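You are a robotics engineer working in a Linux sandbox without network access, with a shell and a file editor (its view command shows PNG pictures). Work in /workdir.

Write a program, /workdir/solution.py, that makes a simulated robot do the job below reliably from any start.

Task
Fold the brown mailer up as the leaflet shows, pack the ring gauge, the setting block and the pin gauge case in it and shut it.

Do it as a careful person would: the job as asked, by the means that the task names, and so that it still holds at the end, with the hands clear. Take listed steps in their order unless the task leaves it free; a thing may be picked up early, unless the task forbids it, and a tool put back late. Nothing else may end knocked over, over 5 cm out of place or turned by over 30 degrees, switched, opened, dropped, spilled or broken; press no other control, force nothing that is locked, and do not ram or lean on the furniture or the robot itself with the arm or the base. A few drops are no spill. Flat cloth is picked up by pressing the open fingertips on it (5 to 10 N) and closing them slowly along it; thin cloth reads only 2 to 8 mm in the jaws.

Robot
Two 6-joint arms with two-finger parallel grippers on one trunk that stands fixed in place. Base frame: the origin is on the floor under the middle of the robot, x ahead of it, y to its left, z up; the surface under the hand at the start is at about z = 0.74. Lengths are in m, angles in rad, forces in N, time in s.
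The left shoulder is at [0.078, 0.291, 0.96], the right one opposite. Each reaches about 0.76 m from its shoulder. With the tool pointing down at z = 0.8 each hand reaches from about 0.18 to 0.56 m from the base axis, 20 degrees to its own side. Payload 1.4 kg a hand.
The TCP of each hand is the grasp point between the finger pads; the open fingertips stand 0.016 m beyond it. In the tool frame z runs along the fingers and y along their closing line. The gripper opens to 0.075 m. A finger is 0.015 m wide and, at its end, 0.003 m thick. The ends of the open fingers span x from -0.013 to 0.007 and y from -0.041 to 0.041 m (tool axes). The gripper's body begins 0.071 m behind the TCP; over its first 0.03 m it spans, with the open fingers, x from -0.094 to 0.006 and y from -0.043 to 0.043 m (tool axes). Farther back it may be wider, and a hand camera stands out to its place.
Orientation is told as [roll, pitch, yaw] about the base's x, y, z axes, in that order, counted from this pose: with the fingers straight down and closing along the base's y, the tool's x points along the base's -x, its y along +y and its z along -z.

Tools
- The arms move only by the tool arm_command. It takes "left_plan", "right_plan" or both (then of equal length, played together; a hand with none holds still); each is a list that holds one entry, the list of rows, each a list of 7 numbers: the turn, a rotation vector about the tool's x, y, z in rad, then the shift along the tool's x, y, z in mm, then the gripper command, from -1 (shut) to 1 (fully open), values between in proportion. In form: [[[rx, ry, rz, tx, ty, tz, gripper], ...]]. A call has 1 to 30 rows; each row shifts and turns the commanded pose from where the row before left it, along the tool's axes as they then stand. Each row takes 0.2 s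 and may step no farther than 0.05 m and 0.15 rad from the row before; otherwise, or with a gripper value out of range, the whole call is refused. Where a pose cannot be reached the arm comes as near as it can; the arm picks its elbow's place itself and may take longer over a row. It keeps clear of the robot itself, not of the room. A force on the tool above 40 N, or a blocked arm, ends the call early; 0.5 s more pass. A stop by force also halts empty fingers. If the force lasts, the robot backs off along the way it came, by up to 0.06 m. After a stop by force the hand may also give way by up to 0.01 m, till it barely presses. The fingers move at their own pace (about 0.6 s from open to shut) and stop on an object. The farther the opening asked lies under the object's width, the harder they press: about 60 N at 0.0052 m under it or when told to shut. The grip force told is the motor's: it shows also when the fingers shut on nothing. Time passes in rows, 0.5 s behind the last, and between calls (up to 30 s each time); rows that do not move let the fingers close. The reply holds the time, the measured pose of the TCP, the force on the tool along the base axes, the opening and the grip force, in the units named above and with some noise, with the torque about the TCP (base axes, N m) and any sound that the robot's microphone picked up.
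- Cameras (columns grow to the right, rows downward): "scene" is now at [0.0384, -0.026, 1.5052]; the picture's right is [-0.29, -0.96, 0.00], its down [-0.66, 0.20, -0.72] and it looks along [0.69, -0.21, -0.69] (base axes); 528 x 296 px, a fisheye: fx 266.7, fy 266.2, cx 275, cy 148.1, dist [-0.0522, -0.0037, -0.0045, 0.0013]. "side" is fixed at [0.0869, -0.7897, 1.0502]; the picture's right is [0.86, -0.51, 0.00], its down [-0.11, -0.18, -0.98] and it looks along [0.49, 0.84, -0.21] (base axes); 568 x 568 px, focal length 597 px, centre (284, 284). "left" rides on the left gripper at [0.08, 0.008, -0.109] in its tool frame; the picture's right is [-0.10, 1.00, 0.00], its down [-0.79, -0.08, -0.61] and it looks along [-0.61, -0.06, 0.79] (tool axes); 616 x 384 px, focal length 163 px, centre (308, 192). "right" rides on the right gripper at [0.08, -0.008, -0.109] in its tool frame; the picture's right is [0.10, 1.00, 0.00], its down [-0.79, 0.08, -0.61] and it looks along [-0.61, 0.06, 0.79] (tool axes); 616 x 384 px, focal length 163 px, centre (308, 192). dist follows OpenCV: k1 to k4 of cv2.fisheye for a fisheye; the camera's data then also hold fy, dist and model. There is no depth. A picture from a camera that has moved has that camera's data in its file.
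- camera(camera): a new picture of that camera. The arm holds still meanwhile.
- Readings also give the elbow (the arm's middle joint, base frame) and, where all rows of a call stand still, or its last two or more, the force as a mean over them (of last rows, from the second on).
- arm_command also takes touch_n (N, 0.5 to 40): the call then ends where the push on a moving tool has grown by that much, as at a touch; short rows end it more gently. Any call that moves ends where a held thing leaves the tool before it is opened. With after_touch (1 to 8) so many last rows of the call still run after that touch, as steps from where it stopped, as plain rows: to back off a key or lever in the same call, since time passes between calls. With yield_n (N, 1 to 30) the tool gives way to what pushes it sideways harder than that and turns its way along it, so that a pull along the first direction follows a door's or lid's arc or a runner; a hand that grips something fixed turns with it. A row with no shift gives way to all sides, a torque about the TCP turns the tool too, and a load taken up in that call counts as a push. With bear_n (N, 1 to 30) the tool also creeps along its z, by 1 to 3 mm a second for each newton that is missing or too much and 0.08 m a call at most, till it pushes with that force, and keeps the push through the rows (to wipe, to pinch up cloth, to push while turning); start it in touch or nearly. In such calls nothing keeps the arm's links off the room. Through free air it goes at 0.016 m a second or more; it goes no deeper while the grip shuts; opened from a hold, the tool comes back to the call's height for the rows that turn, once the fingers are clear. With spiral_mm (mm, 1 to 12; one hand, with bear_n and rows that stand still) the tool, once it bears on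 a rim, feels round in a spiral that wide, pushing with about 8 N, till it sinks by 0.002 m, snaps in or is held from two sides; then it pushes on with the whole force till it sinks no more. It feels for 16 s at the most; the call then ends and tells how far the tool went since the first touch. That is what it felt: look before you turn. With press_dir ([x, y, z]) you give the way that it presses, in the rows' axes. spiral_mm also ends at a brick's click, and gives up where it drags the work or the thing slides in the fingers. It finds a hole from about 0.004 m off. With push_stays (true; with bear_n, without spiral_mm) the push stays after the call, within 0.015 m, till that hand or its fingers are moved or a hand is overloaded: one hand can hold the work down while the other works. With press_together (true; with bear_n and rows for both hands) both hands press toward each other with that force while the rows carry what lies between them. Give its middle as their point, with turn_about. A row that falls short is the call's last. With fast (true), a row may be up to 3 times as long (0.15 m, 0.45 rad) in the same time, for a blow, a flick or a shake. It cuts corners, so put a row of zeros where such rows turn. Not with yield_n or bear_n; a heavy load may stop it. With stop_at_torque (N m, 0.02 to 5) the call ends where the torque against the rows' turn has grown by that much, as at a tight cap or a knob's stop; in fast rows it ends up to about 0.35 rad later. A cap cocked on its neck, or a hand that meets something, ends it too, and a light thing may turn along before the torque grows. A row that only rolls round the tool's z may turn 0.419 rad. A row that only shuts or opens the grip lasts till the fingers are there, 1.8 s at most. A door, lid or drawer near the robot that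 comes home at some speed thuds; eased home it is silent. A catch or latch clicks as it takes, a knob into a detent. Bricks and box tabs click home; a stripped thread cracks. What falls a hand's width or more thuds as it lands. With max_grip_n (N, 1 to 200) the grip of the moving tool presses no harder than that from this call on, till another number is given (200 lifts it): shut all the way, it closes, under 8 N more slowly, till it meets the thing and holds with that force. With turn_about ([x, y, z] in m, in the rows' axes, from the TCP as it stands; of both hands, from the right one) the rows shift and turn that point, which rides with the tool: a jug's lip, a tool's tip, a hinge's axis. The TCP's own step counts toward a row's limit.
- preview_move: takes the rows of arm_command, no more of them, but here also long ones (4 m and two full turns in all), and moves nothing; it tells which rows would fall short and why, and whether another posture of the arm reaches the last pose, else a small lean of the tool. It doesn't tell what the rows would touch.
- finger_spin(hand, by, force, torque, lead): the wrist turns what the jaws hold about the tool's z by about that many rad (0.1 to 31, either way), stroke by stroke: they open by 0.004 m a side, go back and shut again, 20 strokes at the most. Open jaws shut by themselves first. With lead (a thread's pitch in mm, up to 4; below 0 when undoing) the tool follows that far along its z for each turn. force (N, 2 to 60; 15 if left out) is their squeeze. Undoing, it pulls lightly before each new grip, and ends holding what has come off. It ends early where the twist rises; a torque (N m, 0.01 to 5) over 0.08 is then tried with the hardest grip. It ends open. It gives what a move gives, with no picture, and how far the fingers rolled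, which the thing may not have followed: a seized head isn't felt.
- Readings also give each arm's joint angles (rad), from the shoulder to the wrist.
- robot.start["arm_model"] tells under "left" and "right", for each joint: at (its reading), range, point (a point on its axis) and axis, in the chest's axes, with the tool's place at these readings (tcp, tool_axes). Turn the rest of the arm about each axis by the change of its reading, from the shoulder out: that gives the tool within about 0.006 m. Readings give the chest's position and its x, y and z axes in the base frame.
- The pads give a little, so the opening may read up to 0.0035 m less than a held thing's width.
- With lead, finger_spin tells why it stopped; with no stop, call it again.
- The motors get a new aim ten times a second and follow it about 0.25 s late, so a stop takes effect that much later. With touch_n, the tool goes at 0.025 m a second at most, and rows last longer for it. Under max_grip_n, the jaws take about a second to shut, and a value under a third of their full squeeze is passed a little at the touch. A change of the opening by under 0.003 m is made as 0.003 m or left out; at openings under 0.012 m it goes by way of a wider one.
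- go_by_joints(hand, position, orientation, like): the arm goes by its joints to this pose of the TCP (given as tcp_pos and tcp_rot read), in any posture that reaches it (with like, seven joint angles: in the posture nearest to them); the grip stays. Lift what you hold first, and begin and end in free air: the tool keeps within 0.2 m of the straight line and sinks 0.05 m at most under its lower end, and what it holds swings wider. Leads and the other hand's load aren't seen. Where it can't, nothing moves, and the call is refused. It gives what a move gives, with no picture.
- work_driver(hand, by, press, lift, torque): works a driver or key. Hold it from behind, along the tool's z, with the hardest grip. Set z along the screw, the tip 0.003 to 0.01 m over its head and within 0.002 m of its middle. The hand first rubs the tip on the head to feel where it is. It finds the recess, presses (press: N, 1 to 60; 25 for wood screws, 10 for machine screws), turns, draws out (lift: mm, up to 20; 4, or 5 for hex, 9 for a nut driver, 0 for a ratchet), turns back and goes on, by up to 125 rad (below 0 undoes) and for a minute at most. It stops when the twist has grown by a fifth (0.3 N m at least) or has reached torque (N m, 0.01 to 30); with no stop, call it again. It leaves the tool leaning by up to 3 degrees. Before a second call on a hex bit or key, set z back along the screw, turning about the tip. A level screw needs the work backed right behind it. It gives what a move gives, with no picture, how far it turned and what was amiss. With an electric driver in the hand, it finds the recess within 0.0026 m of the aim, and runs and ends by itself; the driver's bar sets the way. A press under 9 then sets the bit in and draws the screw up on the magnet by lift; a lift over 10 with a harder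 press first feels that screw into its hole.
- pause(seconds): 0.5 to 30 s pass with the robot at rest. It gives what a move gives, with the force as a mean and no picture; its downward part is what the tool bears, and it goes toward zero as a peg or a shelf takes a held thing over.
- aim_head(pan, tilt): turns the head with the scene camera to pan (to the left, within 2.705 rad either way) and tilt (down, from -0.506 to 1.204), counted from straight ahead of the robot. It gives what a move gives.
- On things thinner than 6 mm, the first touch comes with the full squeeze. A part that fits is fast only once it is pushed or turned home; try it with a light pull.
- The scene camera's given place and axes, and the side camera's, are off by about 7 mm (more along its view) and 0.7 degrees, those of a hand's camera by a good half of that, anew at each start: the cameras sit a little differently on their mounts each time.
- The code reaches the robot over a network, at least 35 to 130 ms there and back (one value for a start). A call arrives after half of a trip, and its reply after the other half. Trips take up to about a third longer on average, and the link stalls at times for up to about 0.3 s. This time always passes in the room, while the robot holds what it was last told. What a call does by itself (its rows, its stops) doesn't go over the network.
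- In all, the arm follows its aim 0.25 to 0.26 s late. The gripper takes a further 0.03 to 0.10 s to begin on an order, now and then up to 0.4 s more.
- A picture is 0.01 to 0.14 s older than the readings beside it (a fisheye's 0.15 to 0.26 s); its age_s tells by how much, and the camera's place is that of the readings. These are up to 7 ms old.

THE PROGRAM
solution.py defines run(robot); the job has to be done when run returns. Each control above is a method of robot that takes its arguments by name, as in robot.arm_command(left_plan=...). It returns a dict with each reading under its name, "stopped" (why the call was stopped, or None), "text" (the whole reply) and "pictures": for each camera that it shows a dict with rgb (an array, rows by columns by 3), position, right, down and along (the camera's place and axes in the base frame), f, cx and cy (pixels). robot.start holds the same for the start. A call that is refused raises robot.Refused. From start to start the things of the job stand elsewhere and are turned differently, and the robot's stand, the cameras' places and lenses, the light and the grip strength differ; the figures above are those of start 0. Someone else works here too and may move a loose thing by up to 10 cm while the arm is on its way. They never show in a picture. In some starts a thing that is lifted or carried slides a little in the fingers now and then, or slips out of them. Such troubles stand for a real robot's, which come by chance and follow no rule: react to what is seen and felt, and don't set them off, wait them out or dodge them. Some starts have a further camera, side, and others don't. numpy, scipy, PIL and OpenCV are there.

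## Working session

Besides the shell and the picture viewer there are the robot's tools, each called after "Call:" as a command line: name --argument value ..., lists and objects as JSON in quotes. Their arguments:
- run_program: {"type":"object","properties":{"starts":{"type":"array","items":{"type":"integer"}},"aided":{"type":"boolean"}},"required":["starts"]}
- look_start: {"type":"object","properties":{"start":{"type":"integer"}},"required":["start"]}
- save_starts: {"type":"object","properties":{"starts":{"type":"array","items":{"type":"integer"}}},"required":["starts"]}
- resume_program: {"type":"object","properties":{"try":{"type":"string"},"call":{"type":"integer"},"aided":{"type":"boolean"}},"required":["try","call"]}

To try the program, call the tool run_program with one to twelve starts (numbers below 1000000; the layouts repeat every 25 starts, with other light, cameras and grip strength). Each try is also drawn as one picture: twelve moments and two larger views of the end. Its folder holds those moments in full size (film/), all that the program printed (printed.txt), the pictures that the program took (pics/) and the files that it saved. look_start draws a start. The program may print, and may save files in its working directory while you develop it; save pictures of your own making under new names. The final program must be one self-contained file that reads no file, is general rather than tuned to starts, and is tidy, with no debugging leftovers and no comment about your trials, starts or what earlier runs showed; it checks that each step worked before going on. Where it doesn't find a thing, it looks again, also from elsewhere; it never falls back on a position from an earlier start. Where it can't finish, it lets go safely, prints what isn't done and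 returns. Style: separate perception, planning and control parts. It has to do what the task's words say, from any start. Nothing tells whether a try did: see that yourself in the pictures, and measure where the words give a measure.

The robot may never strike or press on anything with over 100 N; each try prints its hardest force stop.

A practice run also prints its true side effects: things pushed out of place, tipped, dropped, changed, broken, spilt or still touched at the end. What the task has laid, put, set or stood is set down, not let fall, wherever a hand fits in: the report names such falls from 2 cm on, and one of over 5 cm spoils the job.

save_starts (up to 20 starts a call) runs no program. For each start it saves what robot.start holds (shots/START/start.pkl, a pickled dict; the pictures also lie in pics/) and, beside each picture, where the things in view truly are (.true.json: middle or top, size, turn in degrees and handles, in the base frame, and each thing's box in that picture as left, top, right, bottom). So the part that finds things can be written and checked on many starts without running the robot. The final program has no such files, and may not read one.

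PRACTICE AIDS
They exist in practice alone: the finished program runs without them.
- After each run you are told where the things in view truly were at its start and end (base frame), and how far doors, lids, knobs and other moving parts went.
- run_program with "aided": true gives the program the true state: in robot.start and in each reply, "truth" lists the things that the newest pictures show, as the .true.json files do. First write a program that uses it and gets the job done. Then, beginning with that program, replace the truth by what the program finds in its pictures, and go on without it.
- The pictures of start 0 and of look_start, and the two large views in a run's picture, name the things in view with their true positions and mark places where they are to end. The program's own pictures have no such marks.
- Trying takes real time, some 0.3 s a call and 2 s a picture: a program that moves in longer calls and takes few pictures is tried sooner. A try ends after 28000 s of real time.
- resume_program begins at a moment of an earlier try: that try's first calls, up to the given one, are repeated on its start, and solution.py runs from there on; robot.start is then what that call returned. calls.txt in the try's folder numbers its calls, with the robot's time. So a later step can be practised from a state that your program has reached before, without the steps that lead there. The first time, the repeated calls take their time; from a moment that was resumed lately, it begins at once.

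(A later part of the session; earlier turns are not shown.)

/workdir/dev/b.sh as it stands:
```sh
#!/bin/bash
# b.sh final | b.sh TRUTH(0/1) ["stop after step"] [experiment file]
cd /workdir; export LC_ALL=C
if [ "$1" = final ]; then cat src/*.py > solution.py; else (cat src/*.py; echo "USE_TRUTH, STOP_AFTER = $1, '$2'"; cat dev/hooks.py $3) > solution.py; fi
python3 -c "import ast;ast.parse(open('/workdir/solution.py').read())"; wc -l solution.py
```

```bash
cd /workdir; cat src/a_kin.py src/b_model.py src/d_plan2.py
```

```text
"""Folds the brown mailer, packs the three gauges into it and shuts it.

Lengths are in mm and angles in degrees unless a name says otherwise. The "table frame" is the base frame
lowered to the table top. The "box frame" lies under the middle of the mailer's base, x toward the lid.
"""
import re
from collections import namedtuple
from contextlib import suppress
from itertools import product

import cv2
import numpy as np
from scipy.ndimage import map_coordinates
from scipy.optimize import least_squares
from scipy.spatial import ConvexHull
from scipy.spatial.transform import Rotation

TABLE_Z = 0.74
SIDE = {'left': 1, 'right': -1}
OTHER = {'left': 'right', 'right': 'left'}


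class Trouble(Exception):
    """A step cannot be done."""


class Mishap(Trouble):
    """A move went wrong, and may be tried again."""


# ----------------------------------------------------------------------------------------------------------------
# Geometry of the robot
# ----------------------------------------------------------------------------------------------------------------

def vec(*values):
    return np.array(values, float)


def turn(axis, degrees):
    """Rotation matrix about a coordinate axis (0, 1 or 2)."""
    c, s = np.cos(np.radians(degrees)), np.sin(np.radians(degrees))
    i, j = (axis + 1) % 3, (axis + 2) % 3
    matrix = np.eye(3)
    matrix[i, i], matrix[i, j], matrix[j, i], matrix[j, j] = c, -s, s, c
    return matrix


def sin(degrees):
    return np.sin(np.radians(degrees))


def cos(degrees):
    return np.cos(np.radians(degrees))


def atan2(y, x):
    return np.degrees(np.arctan2(y, x))


def ramp(x, *table):
    """Interpolates in a table of x, value, x, value, ..."""
    return float(np.interp(x, table[0::2], table[1::2]))


def to_table(point_m):
    return (np.array(point_m, float) - [0, 0, TABLE_Z]) * 1000


class Frame(namedtuple('Frame', 'p R')):
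    """A position with its axes."""

    def point(self, local):
        return np.asarray(local) @ self.R.T + self.p

    def local(self, point):
        return (np.asarray(point) - self.p) @ self.R

    def then(self, inner):
        return Frame(self.point(inner.p), self.R @ inner.R)

    def inverse(self):
        return Frame(-self.p @ self.R, self.R.T)


def flat_frame(x, y, yaw):
    return Frame(vec(x, y, 0), turn(2, yaw))


def flat_pose(frame):
    return vec(*frame.p[:2], atan2(frame.R[1, 0], frame.R[0, 0]))


def nudge(change):
    """The frame that is shifted by the first three numbers and turned by the rotation vector of the last three."""
    return Frame(change[:3], Rotation.from_rotvec(change[3:], degrees=True).as_matrix())


TOOL_DOWN = np.diag([-1.0, 1.0, -1.0])
FINGERTIP = vec(0, 0, 16)
LINKS = SHOULDER_LINK, UPPER_ARM, FOREARM, WRIST_LINK = vec(20, 264, 252.24, 74)
FOREARM_BEND = 13.76
WRIST_TO_TCP = vec(44, 0, 166.3)
JOINT_LOW = vec(-148, -88, 2, -88, 2, -118)
JOINT_HIGH = vec(173, 118, 175, 88, 178, 118)


def shoulder(hand):
    return vec(60, 300 * SIDE[hand], 220)


def skeleton(hand, q):
    """The ends of the arm's four links, from the shoulder to the wrist."""
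    slopes = vec(90, q[1], q[1] + q[2] - FOREARM_BEND, q[1] + q[2] + q[3])
    links = np.c_[sin(slopes), np.zeros(4), cos(slopes)] * LINKS[:, None]
    return shoulder(hand) + np.cumsum(links, 0) @ turn(2, SIDE[hand] * q[0])


def forward(hand, q):
    """The TCP's frame for six joint angles."""
    s = SIDE[hand]
    axes = turn(2, -s * q[0]) @ turn(1, q[1] + q[2] + q[3]) @ turn(0, -s * (q[4] - 90)) @ turn(2, -s * q[5])
    return Frame(skeleton(hand, q)[-1] + axes @ WRIST_TO_TCP, axes)


def inverse(hand, tcp):
    """The joint angles for a TCP frame, and how far they are from the nearest limit (negative: out of reach)."""
    s, wrist = SIDE[hand], tcp.p - tcp.R @ WRIST_TO_TCP - shoulder(hand)
    swing = atan2(wrist[1], wrist[0])
    axes = turn(2, -swing) @ tcp.R
    pitch = atan2(axes[0, 2], axes[2, 2]) % 360
    out = np.hypot(wrist[0], wrist[1]) - SHOULDER_LINK - WRIST_LINK * sin(pitch)
    up = wrist[2] - WRIST_LINK * cos(pitch)
    reach = np.hypot(out, up)
    elbow = np.degrees(np.arccos(np.clip((reach ** 2 - UPPER_ARM ** 2 - FOREARM ** 2) / (2 * UPPER_ARM * FOREARM), -1, 1)))
    lift = atan2(out, up) - atan2(FOREARM * sin(elbow), UPPER_ARM + FOREARM * cos(elbow))
    bend = np.degrees(np.arcsin(np.clip(-axes[1, 2], -1, 1)))
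    q = vec(-s * swing, lift, elbow + FOREARM_BEND, pitch - lift - elbow - FOREARM_BEND, 90 - s * bend,
            -s * atan2(axes[1, 0], axes[1, 1]))
    return q, min((q - JOINT_LOW).min(), (JOINT_HIGH - q).min(), (UPPER_ARM + FOREARM - reach) / 2)


def read_tcp(reply, hand):
    axes = Rotation.from_euler('xyz', reply[hand + '_tcp_rot']).as_matrix() @ TOOL_DOWN
    return Frame(to_table(reply[hand + '_tcp_pos']), axes)


def read_joints(reply, hand):
    return inverse(hand, read_tcp(reply, hand))[0]


# ----------------------------------------------------------------------------------------------------------------
# Shapes of the mailer, the gauges, the leaflet and the robot, as convex solids
# ----------------------------------------------------------------------------------------------------------------

CARD = 2.8
HINGE_Z = CARD / 2
GAUGE_HEIGHT = 16


class Solid(namedtuple('Solid', 'corners planes')):
    """A convex body: its corners, and the planes n.x + d = 0 that bound it."""

    @staticmethod
    def around(corners):
        corners = np.array(corners, float)
        return Solid(corners, np.unique(ConvexHull(corners).equations.round(5), axis=0))

    @staticmethod
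    def prism(outline, low, high):
        return Solid.around([(x, y, z) for x, y in outline for z in (low, high)])

    def distance(self, points):
        """How far points lie outside (near corners a little too low)."""
        return (points @ self.planes[:, :3].T + self.planes[:, 3]).max(-1)


def rectangle(x0, x1, y0, y1):
    return [(x0, y0), (x1, y0), (x1, y1), (x0, y1)]


def circle(x, radius, corners=12):
    return [(x + radius * cos(a), radius * sin(a)) for a in np.arange(0, 360, 360 / corners)]


Panel = namedtuple('Panel', 'parent hinge axis outline solid')


def cut_blank():
    """The panels of the flat blank. Each turns about a hinge on its parent, positive toward the box's inside."""
    tuck = [(253.5, 88), (303, 88), (316, 83), (321, 70)]
    panels = {'base': (None, (0, 0), (1, 0), rectangle(-61.5, 61.5, -103.3, 103.3)),
              'front': ('base', (-61.5, 0), (0, 1), rectangle(-134.5, -61.5, -100, 100)),
              'back': ('base', (61.5, 0), (0, -1), rectangle(61.5, 134.6, -100, 100)),
              'lid': ('back', (134.6, 0), (0, -1), rectangle(134.6, 253.5, -92, 92)),
              'tuck': ('lid', (253.5, 0), (0, -1), tuck + [(x, -y) for x, y in tuck[::-1]])}
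    ear = [(63.5, 100), (134.5, 100), (131.5, 136), (117, 159.5), (67, 159.5), (63.5, 156)]
    wing = [(136.5, 92), (246, 92), (223, 157.5), (189, 157.5), (165, 142), (148, 124), (140, 111), (136.5, 100)]
    for hand, s in SIDE.items():
        for name, parent, outline in (
                ('front ear', 'front', [(-x, y) for x, y in ear]), ('back ear', 'back', ear), ('wing', 'lid', wing),
                ('outer', 'base', rectangle(-63, 63, 103.3, 176.3)),
                ('ridge', f'{hand} outer', rectangle(-60, 60, 176.3, 183.1)),
                ('inner', f'{hand} ridge', [(-59.5, 183.1), (59.5, 183.1), (55.5, 254), (-55.5, 254)])):
            panels[f'{hand} {name}'] = (parent, (0, s * outline[0][1]), (s, 0), [(x, s * y) for x, y in outline])
    return {name: Panel(parent, vec(*hinge, HINGE_Z), vec(*axis, 0), np.array(outline), Solid.prism(outline, 0, CARD))
            for name, (parent, hinge, axis, outline) in panels.items()}


PANELS = cut_blank()
FLAT = {name: 0.0 for name in PANELS if name != 'base'}


def panel_frames(box, angles):
    frames = {'base': box}
    for name in FLAT:
        panel = PANELS[name]
        fold = cv2.Rodrigues(np.radians(angles[name]) * panel.axis)[0]
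        frames[name] = frames[panel.parent].then(Frame(panel.hinge - fold @ panel.hinge, fold))
    return frames


def blank_distance(points):
    """How far points on the table, in the box frame, lie outside the flat blank."""
    return np.min([panel.solid.distance(points * [1, 1, 0] + [0, 0, HINGE_Z]) for panel in PANELS.values()], 0)


def blank_outline(spacing=5):
    """Points along the cut edge of the flat blank, with their outward directions."""
    points, normals = [], []
    for panel in PANELS.values():
        for a, b in zip(panel.outline, np.roll(panel.outline, -1, 0)):
            count = int(np.linalg.norm(b - a) / spacing)
            normal = vec(b[1] - a[1], a[0] - b[0], 0) / np.linalg.norm(b - a)
            points += [vec(*(a + (b - a) * (k + 0.5) / count), CARD) for k in range(count)]
            normals += [normal * np.sign(normal[:2] @ (a - panel.outline.mean(0)))] * count
    points, normals = np.array(points), np.array(normals)
    free = blank_distance(points + 6 * normals) > 3
    return points[free], normals[free]


OUTLINE, OUTWARD = blank_outline()

Gauge = namedtuple('Gauge', 'length width solid margin')


def gauge(length, width, outline):
    solid = Solid.prism(outline, 0, GAUGE_HEIGHT)
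    return Gauge(length, width, solid, Solid.around(solid.corners * [1 + 12 / length, 1 + 12 / width, 1.1]))


GAUGES = {'setting block': gauge(60, 28, rectangle(-30, 30, -14, 14)), 'ring gauge': gauge(52, 52, circle(0, 26.3, 16)),
          'pin gauge case': gauge(85, 40, rectangle(-42.5, 42.5, -20, 20))}
HALO = Solid.prism(circle(0, 70, 8), 0, GAUGE_HEIGHT).corners

TABLE_WIDTH = 1200
LEAFLET = Solid.around([(x, y, z) for x, z in ((0, 0), (170, 295), (250, 0)) for y in (-225, 225)])

FINGER = Solid.around([(x, y, z) for x, thick, z in ((8, 4, 17), (-8, 4, 17), (8, 24, -64), (-92, 24, -64),
                                                     (-92, 24, -52), (-36, 9, -16)) for y in (-1, thick)])
HAND_BODY = [Solid.prism(rectangle(-96, 8, -46, 46), -92, -66), Solid.prism(circle(-44, 34), -200, -88)]
HAND_CAMERA = Solid.prism(rectangle(-15, 100, -24, 24), -140, -98)
LINK_SOLIDS = [Solid.prism(circle(0, 50, 8), -45, length + 45) for length in LINKS[1:]]
BEAM = Solid.prism(rectangle(-100, 165, -420, 420), 100, 160)


def robot_solids(hand, q, width, with_camera):
    """One arm as a list of frames and solids."""
    tcp, ends = forward(hand, q), skeleton(hand, q)
    parts = [(tcp.then(Frame(vec(0, s * width / 2, 0), np.diag([1, s, 1]))), FINGER) for s in (1, -1)]
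    parts += [(tcp, solid) for solid in HAND_BODY + [HAND_CAMERA] * with_camera]
    for a, b, solid in zip(ends, ends[1:], LINK_SOLIDS):
        along = b - a
        parts.append((Frame(a, turn(2, atan2(along[1], along[0])) @ turn(1, atan2(np.hypot(*along[:2]), along[2]))), solid))
    return parts


# ----------------------------------------------------------------------------------------------------------------
# Planning: taking, moving and packing the gauges, in the table frame
# ----------------------------------------------------------------------------------------------------------------

PACKING_LEAN = 24       # the lean at which the hand fits into the open box
CARRY_HEIGHT = 30       # clear of the other gauges
SLOTS = {'setting block': -4, 'ring gauge': 47, 'pin gauge case': -50}
OVER_TRAY = [way((-10, 200, 140), (120, 20, 10), OPEN), way((-5, -25, 125), (90, 12, 10), OPEN)]

# way is the waypoint at the gauge, with open jaws; shift is how far from its middle the gauge is taken.
Grasp = namedtuple('Grasp', 'hand way lean shift')


def grasp_way(name, place, heading, lean, shift=0):
    axes = turn(2, heading) @ attitude(180, 0, lean)
    tip = vec(*place[:2], 4 + PAD * abs(sin(lean))) - shift * vec(cos(heading), sin(heading), 0)
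    return Way(tip, axes, min(GAUGES[name].width + 30, OPEN))


def hover(way, distance):
    return way.shifted(*(distance * (UP - way.R[:, 2]) / 2))


class Surroundings(namedtuple('Surroundings', 'bench box angles gauges')):
    """What the hands have to keep clear of."""

    def room(self, hand, way):
        """How far a waypoint is from the arm's limits and from obstacles, in degrees or mm."""
        q, margin = way.joints(hand)
        if margin < 0:
            return margin
        corners = [frame.point(solid.corners) for frame, solid in robot_solids(hand, q, way.width, True)]
        points = np.vstack([(c[:, None] + c).reshape(-1, 3) / 2 for c in corners[:5]] + corners[6:])
        high = points[points[:, 2] > 25]
        frames = panel_frames(self.box, self.angles)
        mailer = min(panel.solid.distance(frames[name].local(high)).min() for name, panel in PANELS.items())
        board = LEAFLET.distance(self.bench.leaflet()[0].local(points))
        return min(margin, BEAM.distance(points).min() + 5, mailer, board.min() + 10, self.bench.left + 15 - points[:, 1].max())

    def finger_room(self, name, way):
        fingers = way.tip + np.outer([-1, 1], way.R[:, 1]) * (way.width / 2 + 2)
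        return min([GAUGES[other].solid.distance(frame.local(fingers * [1, 1, 0] + 8 * UP)).min() + 3
                    for other, frame in self.gauges.items() if other != name] + [99])

    def grasp(self, name, leans):
        """The best way to take a gauge with one of these leans, or None."""
        gauge, frame = GAUGES[name], self.gauges[name]
        long = gauge.length > gauge.width
        headings = flat_pose(frame)[2] + np.arange(0, 360, 180 if long else 20)
        options = []
        for hand, heading, lean, shift in product(SIDE, headings, leans, {0, long * (len(leans) > 1) * 0.3 * gauge.length}):
            way = grasp_way(name, frame.p, heading, lean, shift)
            if way.joints(hand)[1] > 3:
                room = min(self.room(hand, way), self.room(hand, hover(way, 60)), self.finger_room(name, way))
                cost = abs(lean - 12) / 10 + shift / 5 + (1 - cos(heading)) * 2 + 10 * (SIDE[hand] * self.box.local(frame.p)[1] < 0)
                options.append((min(room, 20) - cost, room, Grasp(hand, way, lean, shift)))
        options = [option for option in options if option[1] > 4]
        return max(options, key=lambda option: option[0])[2] if options else None

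    def parking_way(self, name, grasp, in_the_way):
        """Where to set a held gauge down so that it is out of the way and easy to take again."""
        bench, hand = self.bench, grasp.hand
        places = table_grid(max(bench.near + 70, 330), bench.far - 50, bench.right + 100, bench.left - 70, 20).reshape(-1, 3)
        free = ~in_the_way(name, places, 20) & (SIDE[hand] * self.box.local(places)[:, 1] > 0)
        for other, frame in self.gauges.items():
            free &= (other == name) | (np.linalg.norm(places - frame.p, axis=1) > 100)
        places = places[free]
        for place in places[np.argsort(np.linalg.norm(places - self.gauges[name].p, axis=1))]:
            heading = atan2(*(place - shoulder(hand))[1::-1])
            ways = [grasp_way(name, place, heading, lean, grasp.shift) for lean in (grasp.lean, PACKING_LEAN)]
            if all(self.room(hand, hover(way, distance)) > 12 for way in ways for distance in (0, 60)):
                return ways[0]
        raise Trouble(f'there is no free place for the {name}')


def folding_space(box, places):
    """A test for places on the table that the blank or the hands pass while the mailer is folded."""
    first, last = places
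    path = [flat_frame(*pose) for pose in np.linspace(flat_pose(box), flat_pose(first), 5)]
    zones = [(first, rectangle(140, 290, 0, 260)), (last, rectangle(-140, 140, -305, 305))]
    zones += [(frame, rectangle(-65, 65, -260, 260)) for frame in places]

    def in_the_way(name, points, margin=0):
        distances = [blank_distance(frame.local(points)) for frame in path]
        distances += [Solid.prism(zone, -999, 999).distance(frame.local(points)) for frame, zone in zones]
        return np.min(distances, 0) < GAUGES[name].length / 2 + 8 + margin
    return in_the_way


def lies_in_tray(frame, box):
    return (np.abs(box.local(frame.p)[:2]) < [HINGE_X, WALL_Y]).all()


def slot_way(name, box):
    """The waypoint at which a held gauge lies in its place in the box."""
    y = SLOTS[name]
    return way((0, y, 4 + PAD * sin(PACKING_LEAN) + CARD), (180, -y / 8, PACKING_LEAN), GAUGES[name].width - 10).out_of(box)
```

```bash
cd /workdir; cat dev/s.sh dev/l.sh; ls runs | tail -30; for s in 42 48 49 56; do echo == $s; grep -h "resume at" runs/117_start$s/log.txt | cut -c1-100; done
```

```text
#!/bin/bash
# s.sh RUN: one-glance summary of all starts of a run
for d in /workdir/runs/$1_start*; do echo "== $(basename $d): $(grep -c 'click' $d/log.txt) click calls; ridge cycles $(awk '/== lock the left/{k=1} /== lock the right/{k=2} /38 -?110 17.*w1[5-9] /{n[k]++} END{print n[1] "," n[2]}' $d/log.txt)"
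grep -E '^(\* (PRINT|CRASH|end|tray)|!! )' $d/log.txt | grep -v -e "heard: click" -e "PRINT DONE" | sed -E 's/; the commanded.*//; s/ (L|R)(fe|be|o)=(89|90)//g' | cut -c1-150; done
#!/bin/bash
# l.sh RUN START [from to]: brief log, or all lines of calls from..to
d=$(ls -d /workdir/runs/$1_start$2)
if [ -z "$3" ]; then grep -E '^(\*|!!)' $d/log.txt | cut -c1-220; else awk -v a=$3 -v b=$4 '{ if (match($0,/^#[0-9]+/)) n=substr($0,2,RLENGTH-1)+0; if (n>=a && n<=b) print }' $d/log.txt | cut -c1-260; fi
108_start7
109_start7
110_start28
110_start29
110_start31
110_start33
110_start34
110_start39
111_start29
112_start29
113_start35
113_start36
113_start37
113_start38
113_start40
113_start41
114_start37
115_start35
116_start37
117_start42
117_start44
117_start45
117_start46
117_start47
117_start48
117_start49
117_start56
117_start58
117_start64
118_start37
== 42
* == find the mailer (resume at 0; 0 s real)
* == clear the gauges out of the way (resume at 43; 75 s real)
* == raise the back wall (resume at 82; 130 s real)
* == raise the front wall (resume at 171; 398 s real)
* == crease the back wall (resume at 217; 571 s real)
* == fold the left ears in (resume at 231; 670 s real)
* == fold the right ears in (resume at 293; 985 s real)
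* == stand the back wall upright (resume at 320; 1126 s real)
* == bend the lid out of the way (resume at 339; 1215 s real)
== 48
* == find the mailer (resume at 0; 0 s real)
* == clear the gauges out of the way (resume at 43; 72 s real)
* == raise the back wall (resume at 82; 126 s real)
* == raise the front wall (resume at 138; 295 s real)
== 49
* == find the mailer (resume at 0; 0 s real)
* == clear the gauges out of the way (resume at 43; 73 s real)
* == raise the back wall (resume at 66; 102 s real)
* == raise the front wall (resume at 128; 294 s real)
* == crease the back wall (resume at 172; 439 s real)
* == fold the left ears in (resume at 186; 537 s real)
* == fold the right ears in (resume at 208; 667 s real)
* == stand the back wall upright (resume at 235; 807 s real)
* == bend the lid out of the way (resume at 254; 905 s real)
* == lock the left side wall (resume at 265; 984 s real)
* == lock the right side wall (resume at 300; 1158 s real)
* == pack the setting block (resume at 339; 1365 s real)
* == pack the ring gauge (resume at 366; 1433 s real)
* == pack the pin gauge case (resume at 389; 1485 s real)
* == fold the left wing in (resume at 422; 1547 s real)
== 56
* == find the mailer (resume at 0; 0 s real)
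* == clear the gauges out of the way (resume at 43; 75 s real)
* == raise the back wall (resume at 66; 106 s real)
* == raise the front wall (resume at 122; 278 s real)
* == crease the back wall (resume at 166; 425 s real)
* == fold the left ears in (resume at 180; 525 s real)
* == fold the right ears in (resume at 202; 655 s real)
* == stand the back wall upright (resume at 229; 792 s real)
* == bend the lid out of the way (resume at 248; 888 s real)
* == lock the left side wall (resume at 259; 966 s real)
* == lock the right side wall (resume at 292; 1120 s real)
* == pack the setting block (resume at 323; 1298 s real)
* == pack the ring gauge (resume at 350; 1366 s real)
* == pack the pin gauge case (resume at 372; 1417 s real)
* == fold the left wing in (resume at 395; 1475 s real)
* == fold the right wing in (resume at 411; 1531 s real)
* == fold the tuck flap (resume at 421; 1584 s real)
* == shut the lid (resume at 437; 1666 s real)
```

```bash
cd /workdir; dev/l.sh 117 49 418 470; echo; dev/l.sh 117 56 259 325
```

```text
#418 | r5 (-1 -51 12) e(-1 0 -1) F(2 2 -1) w46   >> setting=(385 2 3 178 0) ring=(379 53 3 24 0) pin=(384 -44 3 179 0)
#419 | r11 (-1 -51 117) e(0 1 0) F(0 0 -2) w46   >> pin=(385 -45 3 180 0)
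#420 | r12 (0 -215 140) e(-3 1 -3) F(-4 1 -2) w71
#421 | l12 (-18 339 265) e(1 1 -1) F(-1 1 0) w0 | r12 (-11 -351 265) e(-4 0 -1) F(-4 0 -4) w0
* tray scene pin gauge case (14 -53 1) true (1 -49 -178)
* locate pin gauge case (399 -48 0) err (14 -2 -1)
* == fold the left wing in (resume at 422; 1547 s real)
#423 | l13 (0 240 120) e(-3 0 -4) F(1 0 2) w70 | r13 (0 -240 120) e(-6 2 -2) F(-1 -1 -1) w70
* look #426 3s box (385 4 -1) err(1 2 0) Lid=-16/-20? T=-3/0?
#427 | r10 (101 -130 244) e(-5 5 -1) F(-6 0 -2) w59
#428 | r7 (101 -58 222) e(5 0 4) F(2 -1 4) w59   >> Lid=-23 box=(375 15 7) setting=(375 13 3 -174 0) ring=(362 61 3 32 0) pin=(381 -34 3 -173 0)
#429 | r13 (89 -58 222) e(2 -3 -1) F(0 -2 10) w2   >> Lid=-13 Lt=85 T=14 box=(375 17 9) setting=(375 15 3 -173 0) ring=(361 63 3 33 0) pin=(382 -32 3 -171 0)
#430 | l11 (107 136 102) e(-1 1 -2) F(-2 -1 0) w24   >> B=90
#431 | l3 (87 136 107) e(-1 0 -3) F(6 2 -1) w24
#432 | l29 (69 60 112) e(2 -1 3) F(-3 0 0) w0 | r29 (89 -58 222) e(-2 1 -1) F(2 0 10) w2   >> B=91 Lid=-14 Rt=93 Lw=5 box=(364 8 16) setting=(363 6 3 -166 0) ring=(345 53 3 40 0) pin=(376 -38 3 -164 0)
#433 | l5 (69 60 112) e(-11 18 -60) F(0 0 1) w0 a(10 4 3)   >> F=90
#434 | r6 (89 -58 222) e(-2 2 2) F(-2 -1 -1) w30   >> Lid=-16 T=2
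#435 | r11 (86 -190 224) e(-3 0 0) F(3 0 1) w60
* look #438 3s box (364 8 16) err(-2 3 0) Lid=-9/-16 Lw=172/5
#439 | l13 (69 60 112) e(4 2 -1) F(4 1 -2) w0   >> Lid=-9 Lw=12 box=(352 9 22) setting=(352 7 3 -160 0) ring=(329 51 3 46 0) pin=(370 -38 3 -158 0)
#440 | l24 (23 159 123) e(2 1 0) F(3 -1 -1) w50   >> Lid=-12 Lw=11 box=(336 7 31) setting=(337 5 3 -150 0) ring=(306 44 3 56 0) pin=(360 -36 3 -149 0)
#441 | l7 (0 230 150) e(0 2 1) F(2 1 1) w0   >> Lid=-15 Lw=5
#442 | l13 (-17 45 151) e(0 2 0) F(-1 4 -1) w0
#443 | l5 (30 45 139) e(0 3 -4) F(-1 2 1) w0
#444 | l14 (28 100 140) e(2 21 -2) F(0 -2 0) w0 a(4 0 1)   >> B=90 Lid=-22 Lw=2
#445 | l8 (-17 72 151) e(1 0 1) F(0 0 -1) w0
#446 | l14 (0 240 120) e(-2 0 -1) F(-1 -2 -1) w70
* look #449 3s box (336 7 31) err(0 4 -1) Lid=-9/-22 Lw=-3/2
#450 | l5 (0 240 120) e(14 -3 -1) F(2 0 1) w70 | r5 (0 -240 120) e(-2 3 -2) F(0 0 3) w68
!! #450 ["left hand out of reach, approached as far as the arm can: row 5 (row 5: the arm would meet the robot's body; short by 0.014 m and 0.035 rad)"]
* PRINT Trying again: a move fell short: out of reach
#453 | l2 (14 237 119) e(0 0 0) F(0 -1 0) w75
#454 | l5 (8 258 159) e(2 -8 -12) F(0 0 -2) w75
!! #454 ["left hand out of reach, approached as far as the arm can: row 3 (row 3: the arm would meet the robot's body; short by 0.005 m and 0.0 rad)"]
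#457 | l5 (122 207 120) e(-2 4 -2) F(-2 -1 -2) w69
#458 | r2 (-2 -238 118) e(0 0 0) F(-1 1 0) w75
#459 | r5 (-8 -259 158) e(-1 -1 3) F(-2 0 -2) w75
#460 | r6 (-122 -207 120) e(-1 -1 -2) F(4 -1 1) w69
* look #463 4s box (336 7 31) err(-1 1 0) Lid=-15/-22?
#464 | l6 (0 240 120) e(18 -3 3) F(2 0 1) w69 a(0 0 -5) | r6 (0 -240 120) e(-2 3 -3) F(-6 0 -1) w69
!! #464 ["left hand out of reach, approached as far as the arm can: row 6 (row 6: the arm would meet the robot's body; short by 0.019 m and 0.087 rad)"]
* PRINT Trying again: a move fell short: out of reach
#467 | l2 (18 237 123) e(0 0 0) F(-1 0 0) w75
#468 | l5 (125 205 120) e(0 1 -1) F(-2 -2 0) w69
#469 | r2 (-1 -238 118) e(0 -1 0) F(1 0 0) w75
#470 | r5 (-7 -260 158) e(-1 1 -1) F(0 -1 -1) w75

#260 | r9 (13 -97 13) e(-7 -4 -5) F(-1 1 0) w34   >> F=86 B=82
#261 | r11 (-20 -98 105) e(0 -1 2) F(0 0 -2) w34
#262 | r16 (0 -240 120) e(-1 -1 0) F(-3 1 -1) w70
* look #265 4s box (382 2 0) err(1 0 0) F=82/86? B=81/82? Lid=-18/-20? Lfe=102/92 Lbe=101/92?
#266 | r9 (-10 -187 12) e(-2 1 -2) F(1 -1 2) w64
#267 | r7 (-10 -187 7) e(-6 -1 -2) F(0 -2 21) w64   >> Rt=0 Ri=0
#268 | l14 (-12 240 14) e(-2 2 -4) F(0 0 0) w44   >> Ri=1
#269 | l14 (-12 232 6) e(-1 -3 -1) F(-2 7 6) w45   >> Li=0
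#270 | l22 (-12 166 85) e(-7 -4 -1) F(0 1 -1) w44   >> Lt=22 Rt=-1
#271 | l12 (-12 236 63) e(2 2 2) F(0 0 -2) w44
#272 | l12 (0 280 120) e(0 3 -1) F(-1 -2 0) w71
* look #275 4s box (382 2 0) err(1 1 0) Lfe=102/92? Lbe=101/92? Lt=10/22 Li=12/0
#276 | l15 (-2 268 18) e(2 3 0) F(-4 -2 2) w0
#277 | l3 (-2 230 16) e(0 4 1) F(2 3 0) w0   >> Li=1
#278 | l26 (-2 113 102) e(-3 4 -4) F(-4 2 0) w75   >> Lo=90 Lt=35 Li=6
#279 | l12 (-2 85 50) e(-3 11 -5) F(0 1 4) w66   >> Lo=88 Lt=77 Li=59 Lbe=89
#280 | l17 (6 100 18) e(-7 2 2) F(-3 -2 8) w9   >> Lfe=90 Lo=90 Lt=69 Li=111 Lbe=90 box=(383 2 0)
#281 | l4 (12 104 21) e(-7 1 -2) F(-4 -1 1) w30   >> Lt=67 Li=106
#282 | l7 (38 110 28) e(-4 -4 -1) F(0 -1 1) w36   >> B=83 Lt=64
#283 | l8 (38 110 17) e(-3 -3 -2) F(-2 0 17) w36   >> Lo=89 Lt=74 Li=98
#284 | l15 (38 110 17) e(-2 -7 -2) F(-2 1 19) w9   >> Lo=90 Lt=69 Li=111
#285 | l7 (38 110 17) e(-3 -8 -2) F(-3 3 21) w9   >> Lt=70
#286 | l17 (38 110 17) e(-2 -7 -3) F(0 -2 17) w15   >> B=86 Lt=81 Li=98 Ro=-4 Rt=1 Ri=2 box=(383 3 0)t1
!! #286 ['heard: click, click']
#287 | l7 (38 110 30) e(-2 0 -2) F(-1 0 -1) w40   >> Ro=-1 Rt=0 Ri=1 box=(383 4 0)
#288 | l11 (-20 98 105) e(-1 5 0) F(3 -2 0) w40   >> Ro=0
#289 | l16 (0 240 120) e(-1 3 -2) F(-4 -1 -1) w70
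* look #292 3s box (383 4 0) err(-3 0 0) Lfe=102/90 Lbe=101/90? Lo=90/90 Lt=96/81 Li=101/98
* == lock the right side wall (resume at 292; 1120 s real)
#293 | l16 (-20 100 110) e(-1 3 -2) F(-3 3 -1) w40
#294 | l10 (5 100 26) e(0 5 -2) F(-1 -1 1) w20   >> F=88
#295 | l9 (5 100 26) e(-2 3 -4) F(1 -1 16) w8   >> Li=99 Ro=-1
#296 | r10 (-7 -189 57) e(-1 3 3) F(0 0 -2) w64
#297 | r7 (0 -240 120) e(4 0 2) F(-2 1 -1) w70   >> B=88
* look #298 2s box (383 4 0) err(-1 0 1) Lt=90/81 Li=90/99
#299 | r14 (-12 -240 14) e(-3 -1 -3) F(1 0 2) w45
#300 | r14 (-12 -232 6) e(-4 7 0) F(-1 -6 3) w45   >> Ro=0 Ri=0 box=(383 7 0)
#301 | r22 (-12 -166 85) e(-9 6 -1) F(0 -1 -1) w45   >> Rt=19 Ri=2
#302 | r12 (-12 -236 63) e(1 0 2) F(0 0 -2) w45
#303 | r12 (0 -280 120) e(-1 0 -1) F(-2 1 -1) w70
* look #306 3s box (383 7 0) err(0 0 0) Lt=90/81 Li=90/99 Rt=10/19 Ri=11/2
#307 | r15 (-2 -268 18) e(2 -2 1) F(0 0 0) w0
#308 | r3 (-2 -230 16) e(-1 -4 1) F(2 -4 -1) w0   >> Rt=20 Ri=3
#309 | r26 (-2 -113 102) e(-3 -3 -3) F(-4 -3 1) w75   >> Rfe=90 Rbe=90 Ro=90 Rt=32 Ri=8 box=(383 8 0)
#310 | r12 (-2 -85 50) e(-6 -9 -6) F(0 0 3) w66   >> Rt=100 Ri=33
#311 | r17 (6 -100 18) e(-9 -1 8) F(-3 0 12) w8   >> Rt=71 Ri=109 box=(384 8 0)
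#312 | r4 (12 -104 21) e(-4 0 -1) F(-2 -1 1) w30   >> Rt=79 Ri=100
#313 | r7 (38 -110 28) e(-2 -1 -1) F(0 0 -1) w36
#314 | r8 (38 -110 17) e(-4 -2 -2) F(-1 0 15) w36   >> F=89 Rt=91 Ri=89
!! #314 ['heard: click, click']
#315 | r15 (38 -110 17) e(-4 9 -3) F(-3 -2 16) w9 a(3 1 1)   >> B=89 Rt=94 Ri=87
#316 | r7 (38 -110 17) e(-5 9 -4) F(-2 -1 19) w9 a(3 1 1)
#317 | r17 (38 -110 17) e(-4 9 -3) F(-1 2 19) w15   >> Rt=93 Ri=86
#318 | r7 (38 -110 30) e(-5 0 -2) F(-1 0 0) w40
#319 | r11 (-20 -98 105) e(-1 -1 0) F(2 1 -1) w40
#320 | r16 (0 -240 120) e(0 -1 0) F(-2 1 1) w70
* look #323 4s box (384 8 0) err(-1 1 0) Lt=90/81 Li=90/99 Ro=86/90? Rt=89/93 Ri=90/86?
* == pack the setting block (resume at 323; 1298 s real)
#324 | l8 (1 95 28) e(-2 6 -4) F(0 0 0) w34   >> Lt=80
#325 | l9 (-20 98 105) e(0 2 0) F(1 0 -2) w34
```

```bash
cd /workdir; dev/b.sh 0 "bend the lid out of the way"
```

```text
2074 solution.py
```

Call:
resume_program --try "117_start42" --call 231 --aided true

```text
start 42: the program ran to its end; ended at 512 s after 28 calls; force stops 1, the hardest at 40 N; side effects: none; picture: runs/119_start42/film.png
truly, at the start (base frame, m): brown mailer middle [0.283, -0.013, 0.741], turned -114.0 degrees; ring gauge middle [0.468, 0.212, 0.748], turned 99.0 degrees; brown mailer inside top [0.286, -0.015, 0.743], turned -114.0 degrees; setting block middle [0.477, 0.145, 0.748], turned 6.0 degrees; pin gauge case middle [0.487, -0.472, 0.748], turned 177.0 degrees; brown mailer right back ear middle [0.318, -0.169, 0.741], turned to 0.0 degrees (shut 90.0, open 0.0); brown mailer right lid wing middle [0.411, -0.202, 0.741], turned to 0.0 degrees (shut 90.0, open 0.0); brown mailer back wall middle [0.372, -0.054, 0.741], turned to -0.0 degrees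 (shut 90.0, open 0.0); brown mailer lid middle [0.46, -0.093, 0.741], turned to -0.0 degrees (shut 90.0, open 0.0); brown mailer right outer wall middle [0.225, -0.141, 0.741], turned to -0.0 degrees (shut 90.0, open 0.0); brown mailer right wall top middle [0.209, -0.177, 0.741], turned to 0.0 degrees (shut 90.0, open 0.0); brown mailer left front ear middle [0.247, 0.143, 0.741], turned to -0.0 degrees (shut 90.0, open 0.0); brown mailer front wall middle [0.193, 0.027, 0.741], turned to 0.0 degrees (shut 90.0, open 0.0); brown mailer left outer wall middle [0.34, 0.114, 0.741], turned to 0.0 degrees (shut 90.0, open 0.0); brown mailer right inner wall middle [0.193, -0.213, 0.741], turned to 0.0 degrees (shut 90.0, open 0.0); brown mailer left wall top middle [0.356, 0.151, 0.741], turned to 0.0 degrees (shut 90.0, open 0.0)
truly, at the end (base frame, m): brown mailer middle [0.373, -0.003, 0.742], turned -89.0 degrees; ring gauge middle [0.36, 0.369, 0.748], turned 111.0 degrees; brown mailer inside top [0.377, -0.003, 0.744], turned -89.0 degrees; setting block middle [0.49, 0.369, 0.748], turned 9.0 degrees; pin gauge case middle [0.487, -0.472, 0.748], turned 177.0 degrees; brown mailer left inner wall middle [0.369, 0.216, 0.742], turned to -0.0 degrees (shut 90.0, open 0.0); brown mailer right inner wall middle [0.377, -0.222, 0.742], turned to 0.7 degrees (shut 90.0, open 0.0); brown mailer left wall top middle [0.369, 0.177, 0.742], turned to 0.2 degrees (shut 90.0, open 0.0); brown mailer right wall top middle [0.376, -0.183, 0.742], turned to 0.1 degrees (shut 90.0, open 0.0); brown mailer right front ear middle [0.304, -0.131, 0.776], turned to -5.4 degrees (shut 90.0, open 0.0); brown mailer left outer wall middle [0.37, 0.137, 0.742], turned to 0.3 degrees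 (shut 90.0, open 0.0); brown mailer right outer wall middle [0.375, -0.143, 0.742], turned to -1.1 degrees (shut 90.0, open 0.0); brown mailer left front ear middle [0.299, 0.124, 0.775], turned to -5.4 degrees (shut 90.0, open 0.0); brown mailer left back ear middle [0.457, 0.127, 0.766], turned to -4.8 degrees (shut 90.0, open 0.0); brown mailer right back ear middle [0.463, -0.128, 0.767], turned to -7.3 degrees (shut 90.0, open 0.0); brown mailer left lid wing middle [0.512, 0.117, 0.849], turned to 28.3 degrees (shut 90.0, open 0.0)
truly, parts that move: brown mailer right back ear turns from 90 (shut) to 0 (open) degrees: 0 at the start, -26.9 to 0.3 on the way, -7.3 at the end; brown mailer right lid wing turns from 90 (shut) to 0 (open) degrees: 0 at the start, -1.2 to 0.1 on the way, -1 at the end; brown mailer back wall turns from 90 (shut) to 0 (open) degrees: -0 at the start, -0 to 147.1 on the way, 32.7 at the end; brown mailer lid turns from 90 (shut) to 0 (open) degrees: -0 at the start, -1.4 to 6.3 on the way, -1.4 at the end; brown mailer right outer wall turns from 90 (shut) to 0 (open) degrees: -0 at the start, -1.9 to 2.3 on the way, -1.1 at the end; brown mailer right wall top turns from 90 (shut) to 0 (open) degrees: 0 at the start, -0.8 to 4.7 on the way, 0.1 at the end; brown mailer left front ear turns from 90 (shut) to 0 (open) degrees: -0 at the start, -16.9 to -0 on the way, -5.4 at the end; brown mailer front wall turns from 90 (shut) to 0 (open) degrees: 0 at the start, 0 to 143.9 on the way, 77.6 at the end
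Could not lay the left wing flat again: 3 tries did not do it, back at 46, left wing at 27
```

```bash
cd /workdir; cat runs/119_start42/log.txt | cut -c1-220
```

```text
* restored /workdir/runs/117_start42/marks.pkl 5
* == lay the left wing flat again (resume at 231; 0 s real)
#232 | l16 (-6 138 124) e(-2 0 -6) F(-1 2 -1) w0
#233 | l25 (163 138 98) e(2 0 -1) F(-5 0 3) w0   >> B=35 Lid=-1 Rbe=-6 Ro=-2 Rt=0 Lbe=-4 Lw=19
#234 | l14 (17 138 134) e(0 0 0) F(2 -1 -1) w0   >> Rbe=-8 Ro=-1 Lbe=-6 Lw=28
#235 | l16 (0 240 120) e(0 0 -2) F(-1 1 0) w70   >> Rfe=-5
* look #238 3s box (375 -2 1) err(0 4 0) B=51/35? Lw=31/28
#239 | l16 (-6 138 124) e(1 0 -4) F(-2 2 0) w0
#240 | l25 (163 138 98) e(3 1 -1) F(-4 1 2) w0   >> B=34 Rbe=-6 Ro=-2 Lbe=-4 Lw=21 box=(376 -2 1)
#241 | l14 (17 138 134) e(2 0 -1) F(2 -1 0) w0   >> Rbe=-8 Ro=-1 Lbe=-5 Lw=28
#242 | l16 (0 240 120) e(1 1 -3) F(-2 0 0) w70
* look #245 3s box (376 -2 1) err(-1 4 0) B=48/34? Lw=28/28
#246 | l16 (-6 138 124) e(1 0 -4) F(-2 2 0) w0
#247 | l25 (163 138 98) e(4 1 -3) F(-3 0 2) w0   >> B=33 Rbe=-6 Ro=-2 Lbe=-3 Lw=21
#248 | l14 (17 138 134) e(3 0 0) F(2 0 0) w0   >> Lfe=-5 Rbe=-7 Ro=-1 Lbe=-4 Lw=28
#249 | l16 (0 240 120) e(2 1 -4) F(-3 0 -1) w70
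* look #252 3s box (376 -2 1) err(0 4 0) B=46/33? Lw=27/28
* PRINT Could not lay the left wing flat again: 3 tries did not do it, back at 46, left wing at 27
#254 | l2 (3 242 117) e(1 2 -3) F(-2 -2 0) w75
#255 | l5 (-3 263 156) e(1 1 -2) F(0 -1 -2) w75
#256 | l2 (5 240 120) e(1 0 -5) F(0 1 1) w70   >> Lbe=-5
#257 | r7 (-16 -188 6) e(1 2 2) F(2 -1 3) w75
#258 | r11 (-15 -218 120) e(1 2 4) F(-1 -1 -1) w75
#259 | r5 (-5 -240 120) e(-2 1 0) F(-1 1 0) w69
* end 259 F=78 B=33 Lid=-1 Lfe=-5 Lo=0 Lt=0 Rbe=-7 Ro=-1 Rt=0 Ri=1 Rw=-1 T=0 Li=-0 Lbe=-5 Lw=28 Rfe=-5
```

View /workdir/runs/119_start42/film.png

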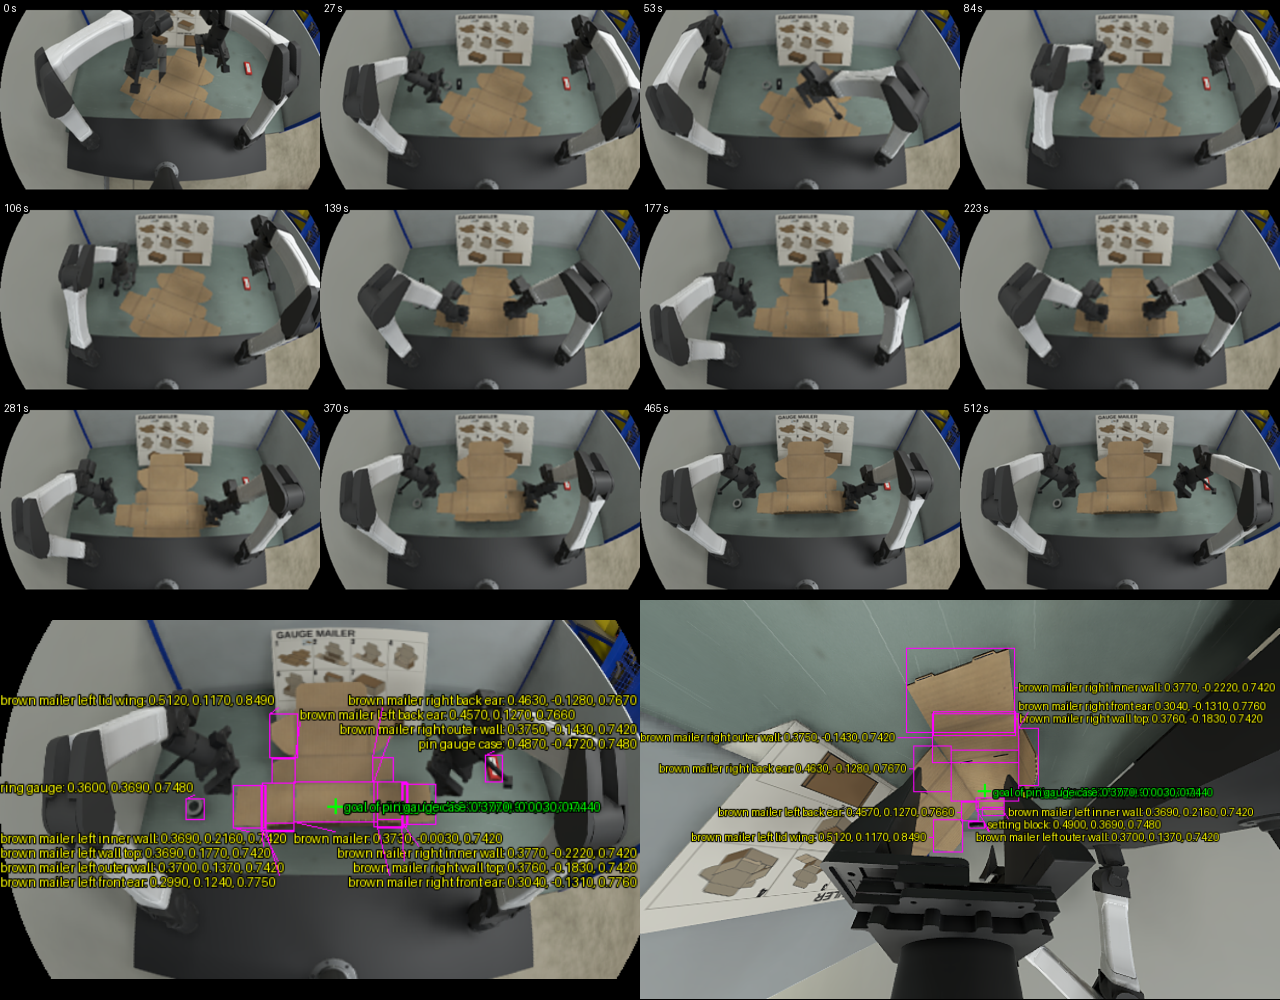

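```bash
cd /workdir; for d in runs/113_start* runs/117_start*; do echo -n "$(basename $d): "; awk '/== raise the back/{k=1} /== stand the back/{k=0} /^\* ==/{if(k) printf " [%s %s] ", $3, $5} k&&/>>/{ if (match($0,/Lw=-?[0-9]+/)) printf "%s ", substr($0,RSTART+3,RLENGTH-3)}' $d/log.txt; echo; done
```

```text
113_start35:  [raise back] 24 50 23 28 51 32 69 33 51 33 36 33 38 33  [raise front]  [crease back] 34 33 24 25 26  [fold left]  [fold right] 
113_start36:  [raise back] 21 46 20 28 50 24 26 24 45 18 19  [raise front]  [crease back] 36 24 19  [fold left]  [fold right] 
113_start37:  [raise back] 20 45 20 29 26 67 33 51 34 40 33 37 33  [raise front] 32  [crease back] 36 33 24 25  [fold left] 42 33  [fold right] 
113_start38:  [raise back] 22 48 22 21 26 50 24 26 24 45 19 20  [raise front]  [crease back] 38 23 18 19  [fold left]  [fold right] 
113_start40:  [raise back] 27 50 22 27 50 25 27 25 49 18 19  [raise front]  [crease back] 37 24 18  [fold left] 19  [fold right] 
113_start41:  [raise back] 20 42 18 21 50 24 26 24 28 24  [raise front] 23  [crease back] 36 24 18  [fold left]  [fold right] 
117_start42:  [raise back] 28 59 25 30 32 31 78 38 37 51 49 38 40 38 37 45 37  [raise front]  [crease back] 40 37 35 25 27 29  [fold left] 43 46 45 101 59 46 55 59  [fold right] 
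117_start44:  [raise back] 22 44 20 19 29 50 48 24 26 24 41 18 19  [raise front]  [crease back] 30 24 19  [fold left]  [fold right] 
117_start45:  [raise back] 20 42 18 21 49 48 24 25 24 28 24 23  [raise front]  [crease back] 41 18  [fold left]  [fold right] 
117_start46:  [raise back] 22 45 20 28 50 48 24 25 24 49 19 20  [raise front]  [crease back] 38 19  [fold left]  [fold right] 
117_start47:  [raise back] 27 52 24 27 50 48 26 28 25 47 19 20  [raise front]  [crease back] 36 25 19  [fold left]  [fold right] 
117_start48:  [raise back] 24 52 24 29 50 49 25 26 25 49 19 20  [raise front] 
117_start49:  [raise back] 21 48 22 29 50 49 25 26 25 48 20  [raise front]  [crease back] 31 25 19  [fold left]  [fold right] 
117_start56:  [raise back] 24 48 22 27 50 48 25 28 25 46 19 20  [raise front]  [crease back] 37 24 19  [fold left]  [fold right] 
117_start58:  [raise back] 21 48 20 29 50 49 25 26 25 50 19 20  [raise front]  [crease back] 43 14  [fold left]  [fold right] 
117_start64:  [raise back] 17 39 16 25 50 48 25 27 24 42 18 19  [raise front]  [crease back] 40 18 19 16 18  [fold left]  [fold right] 
```

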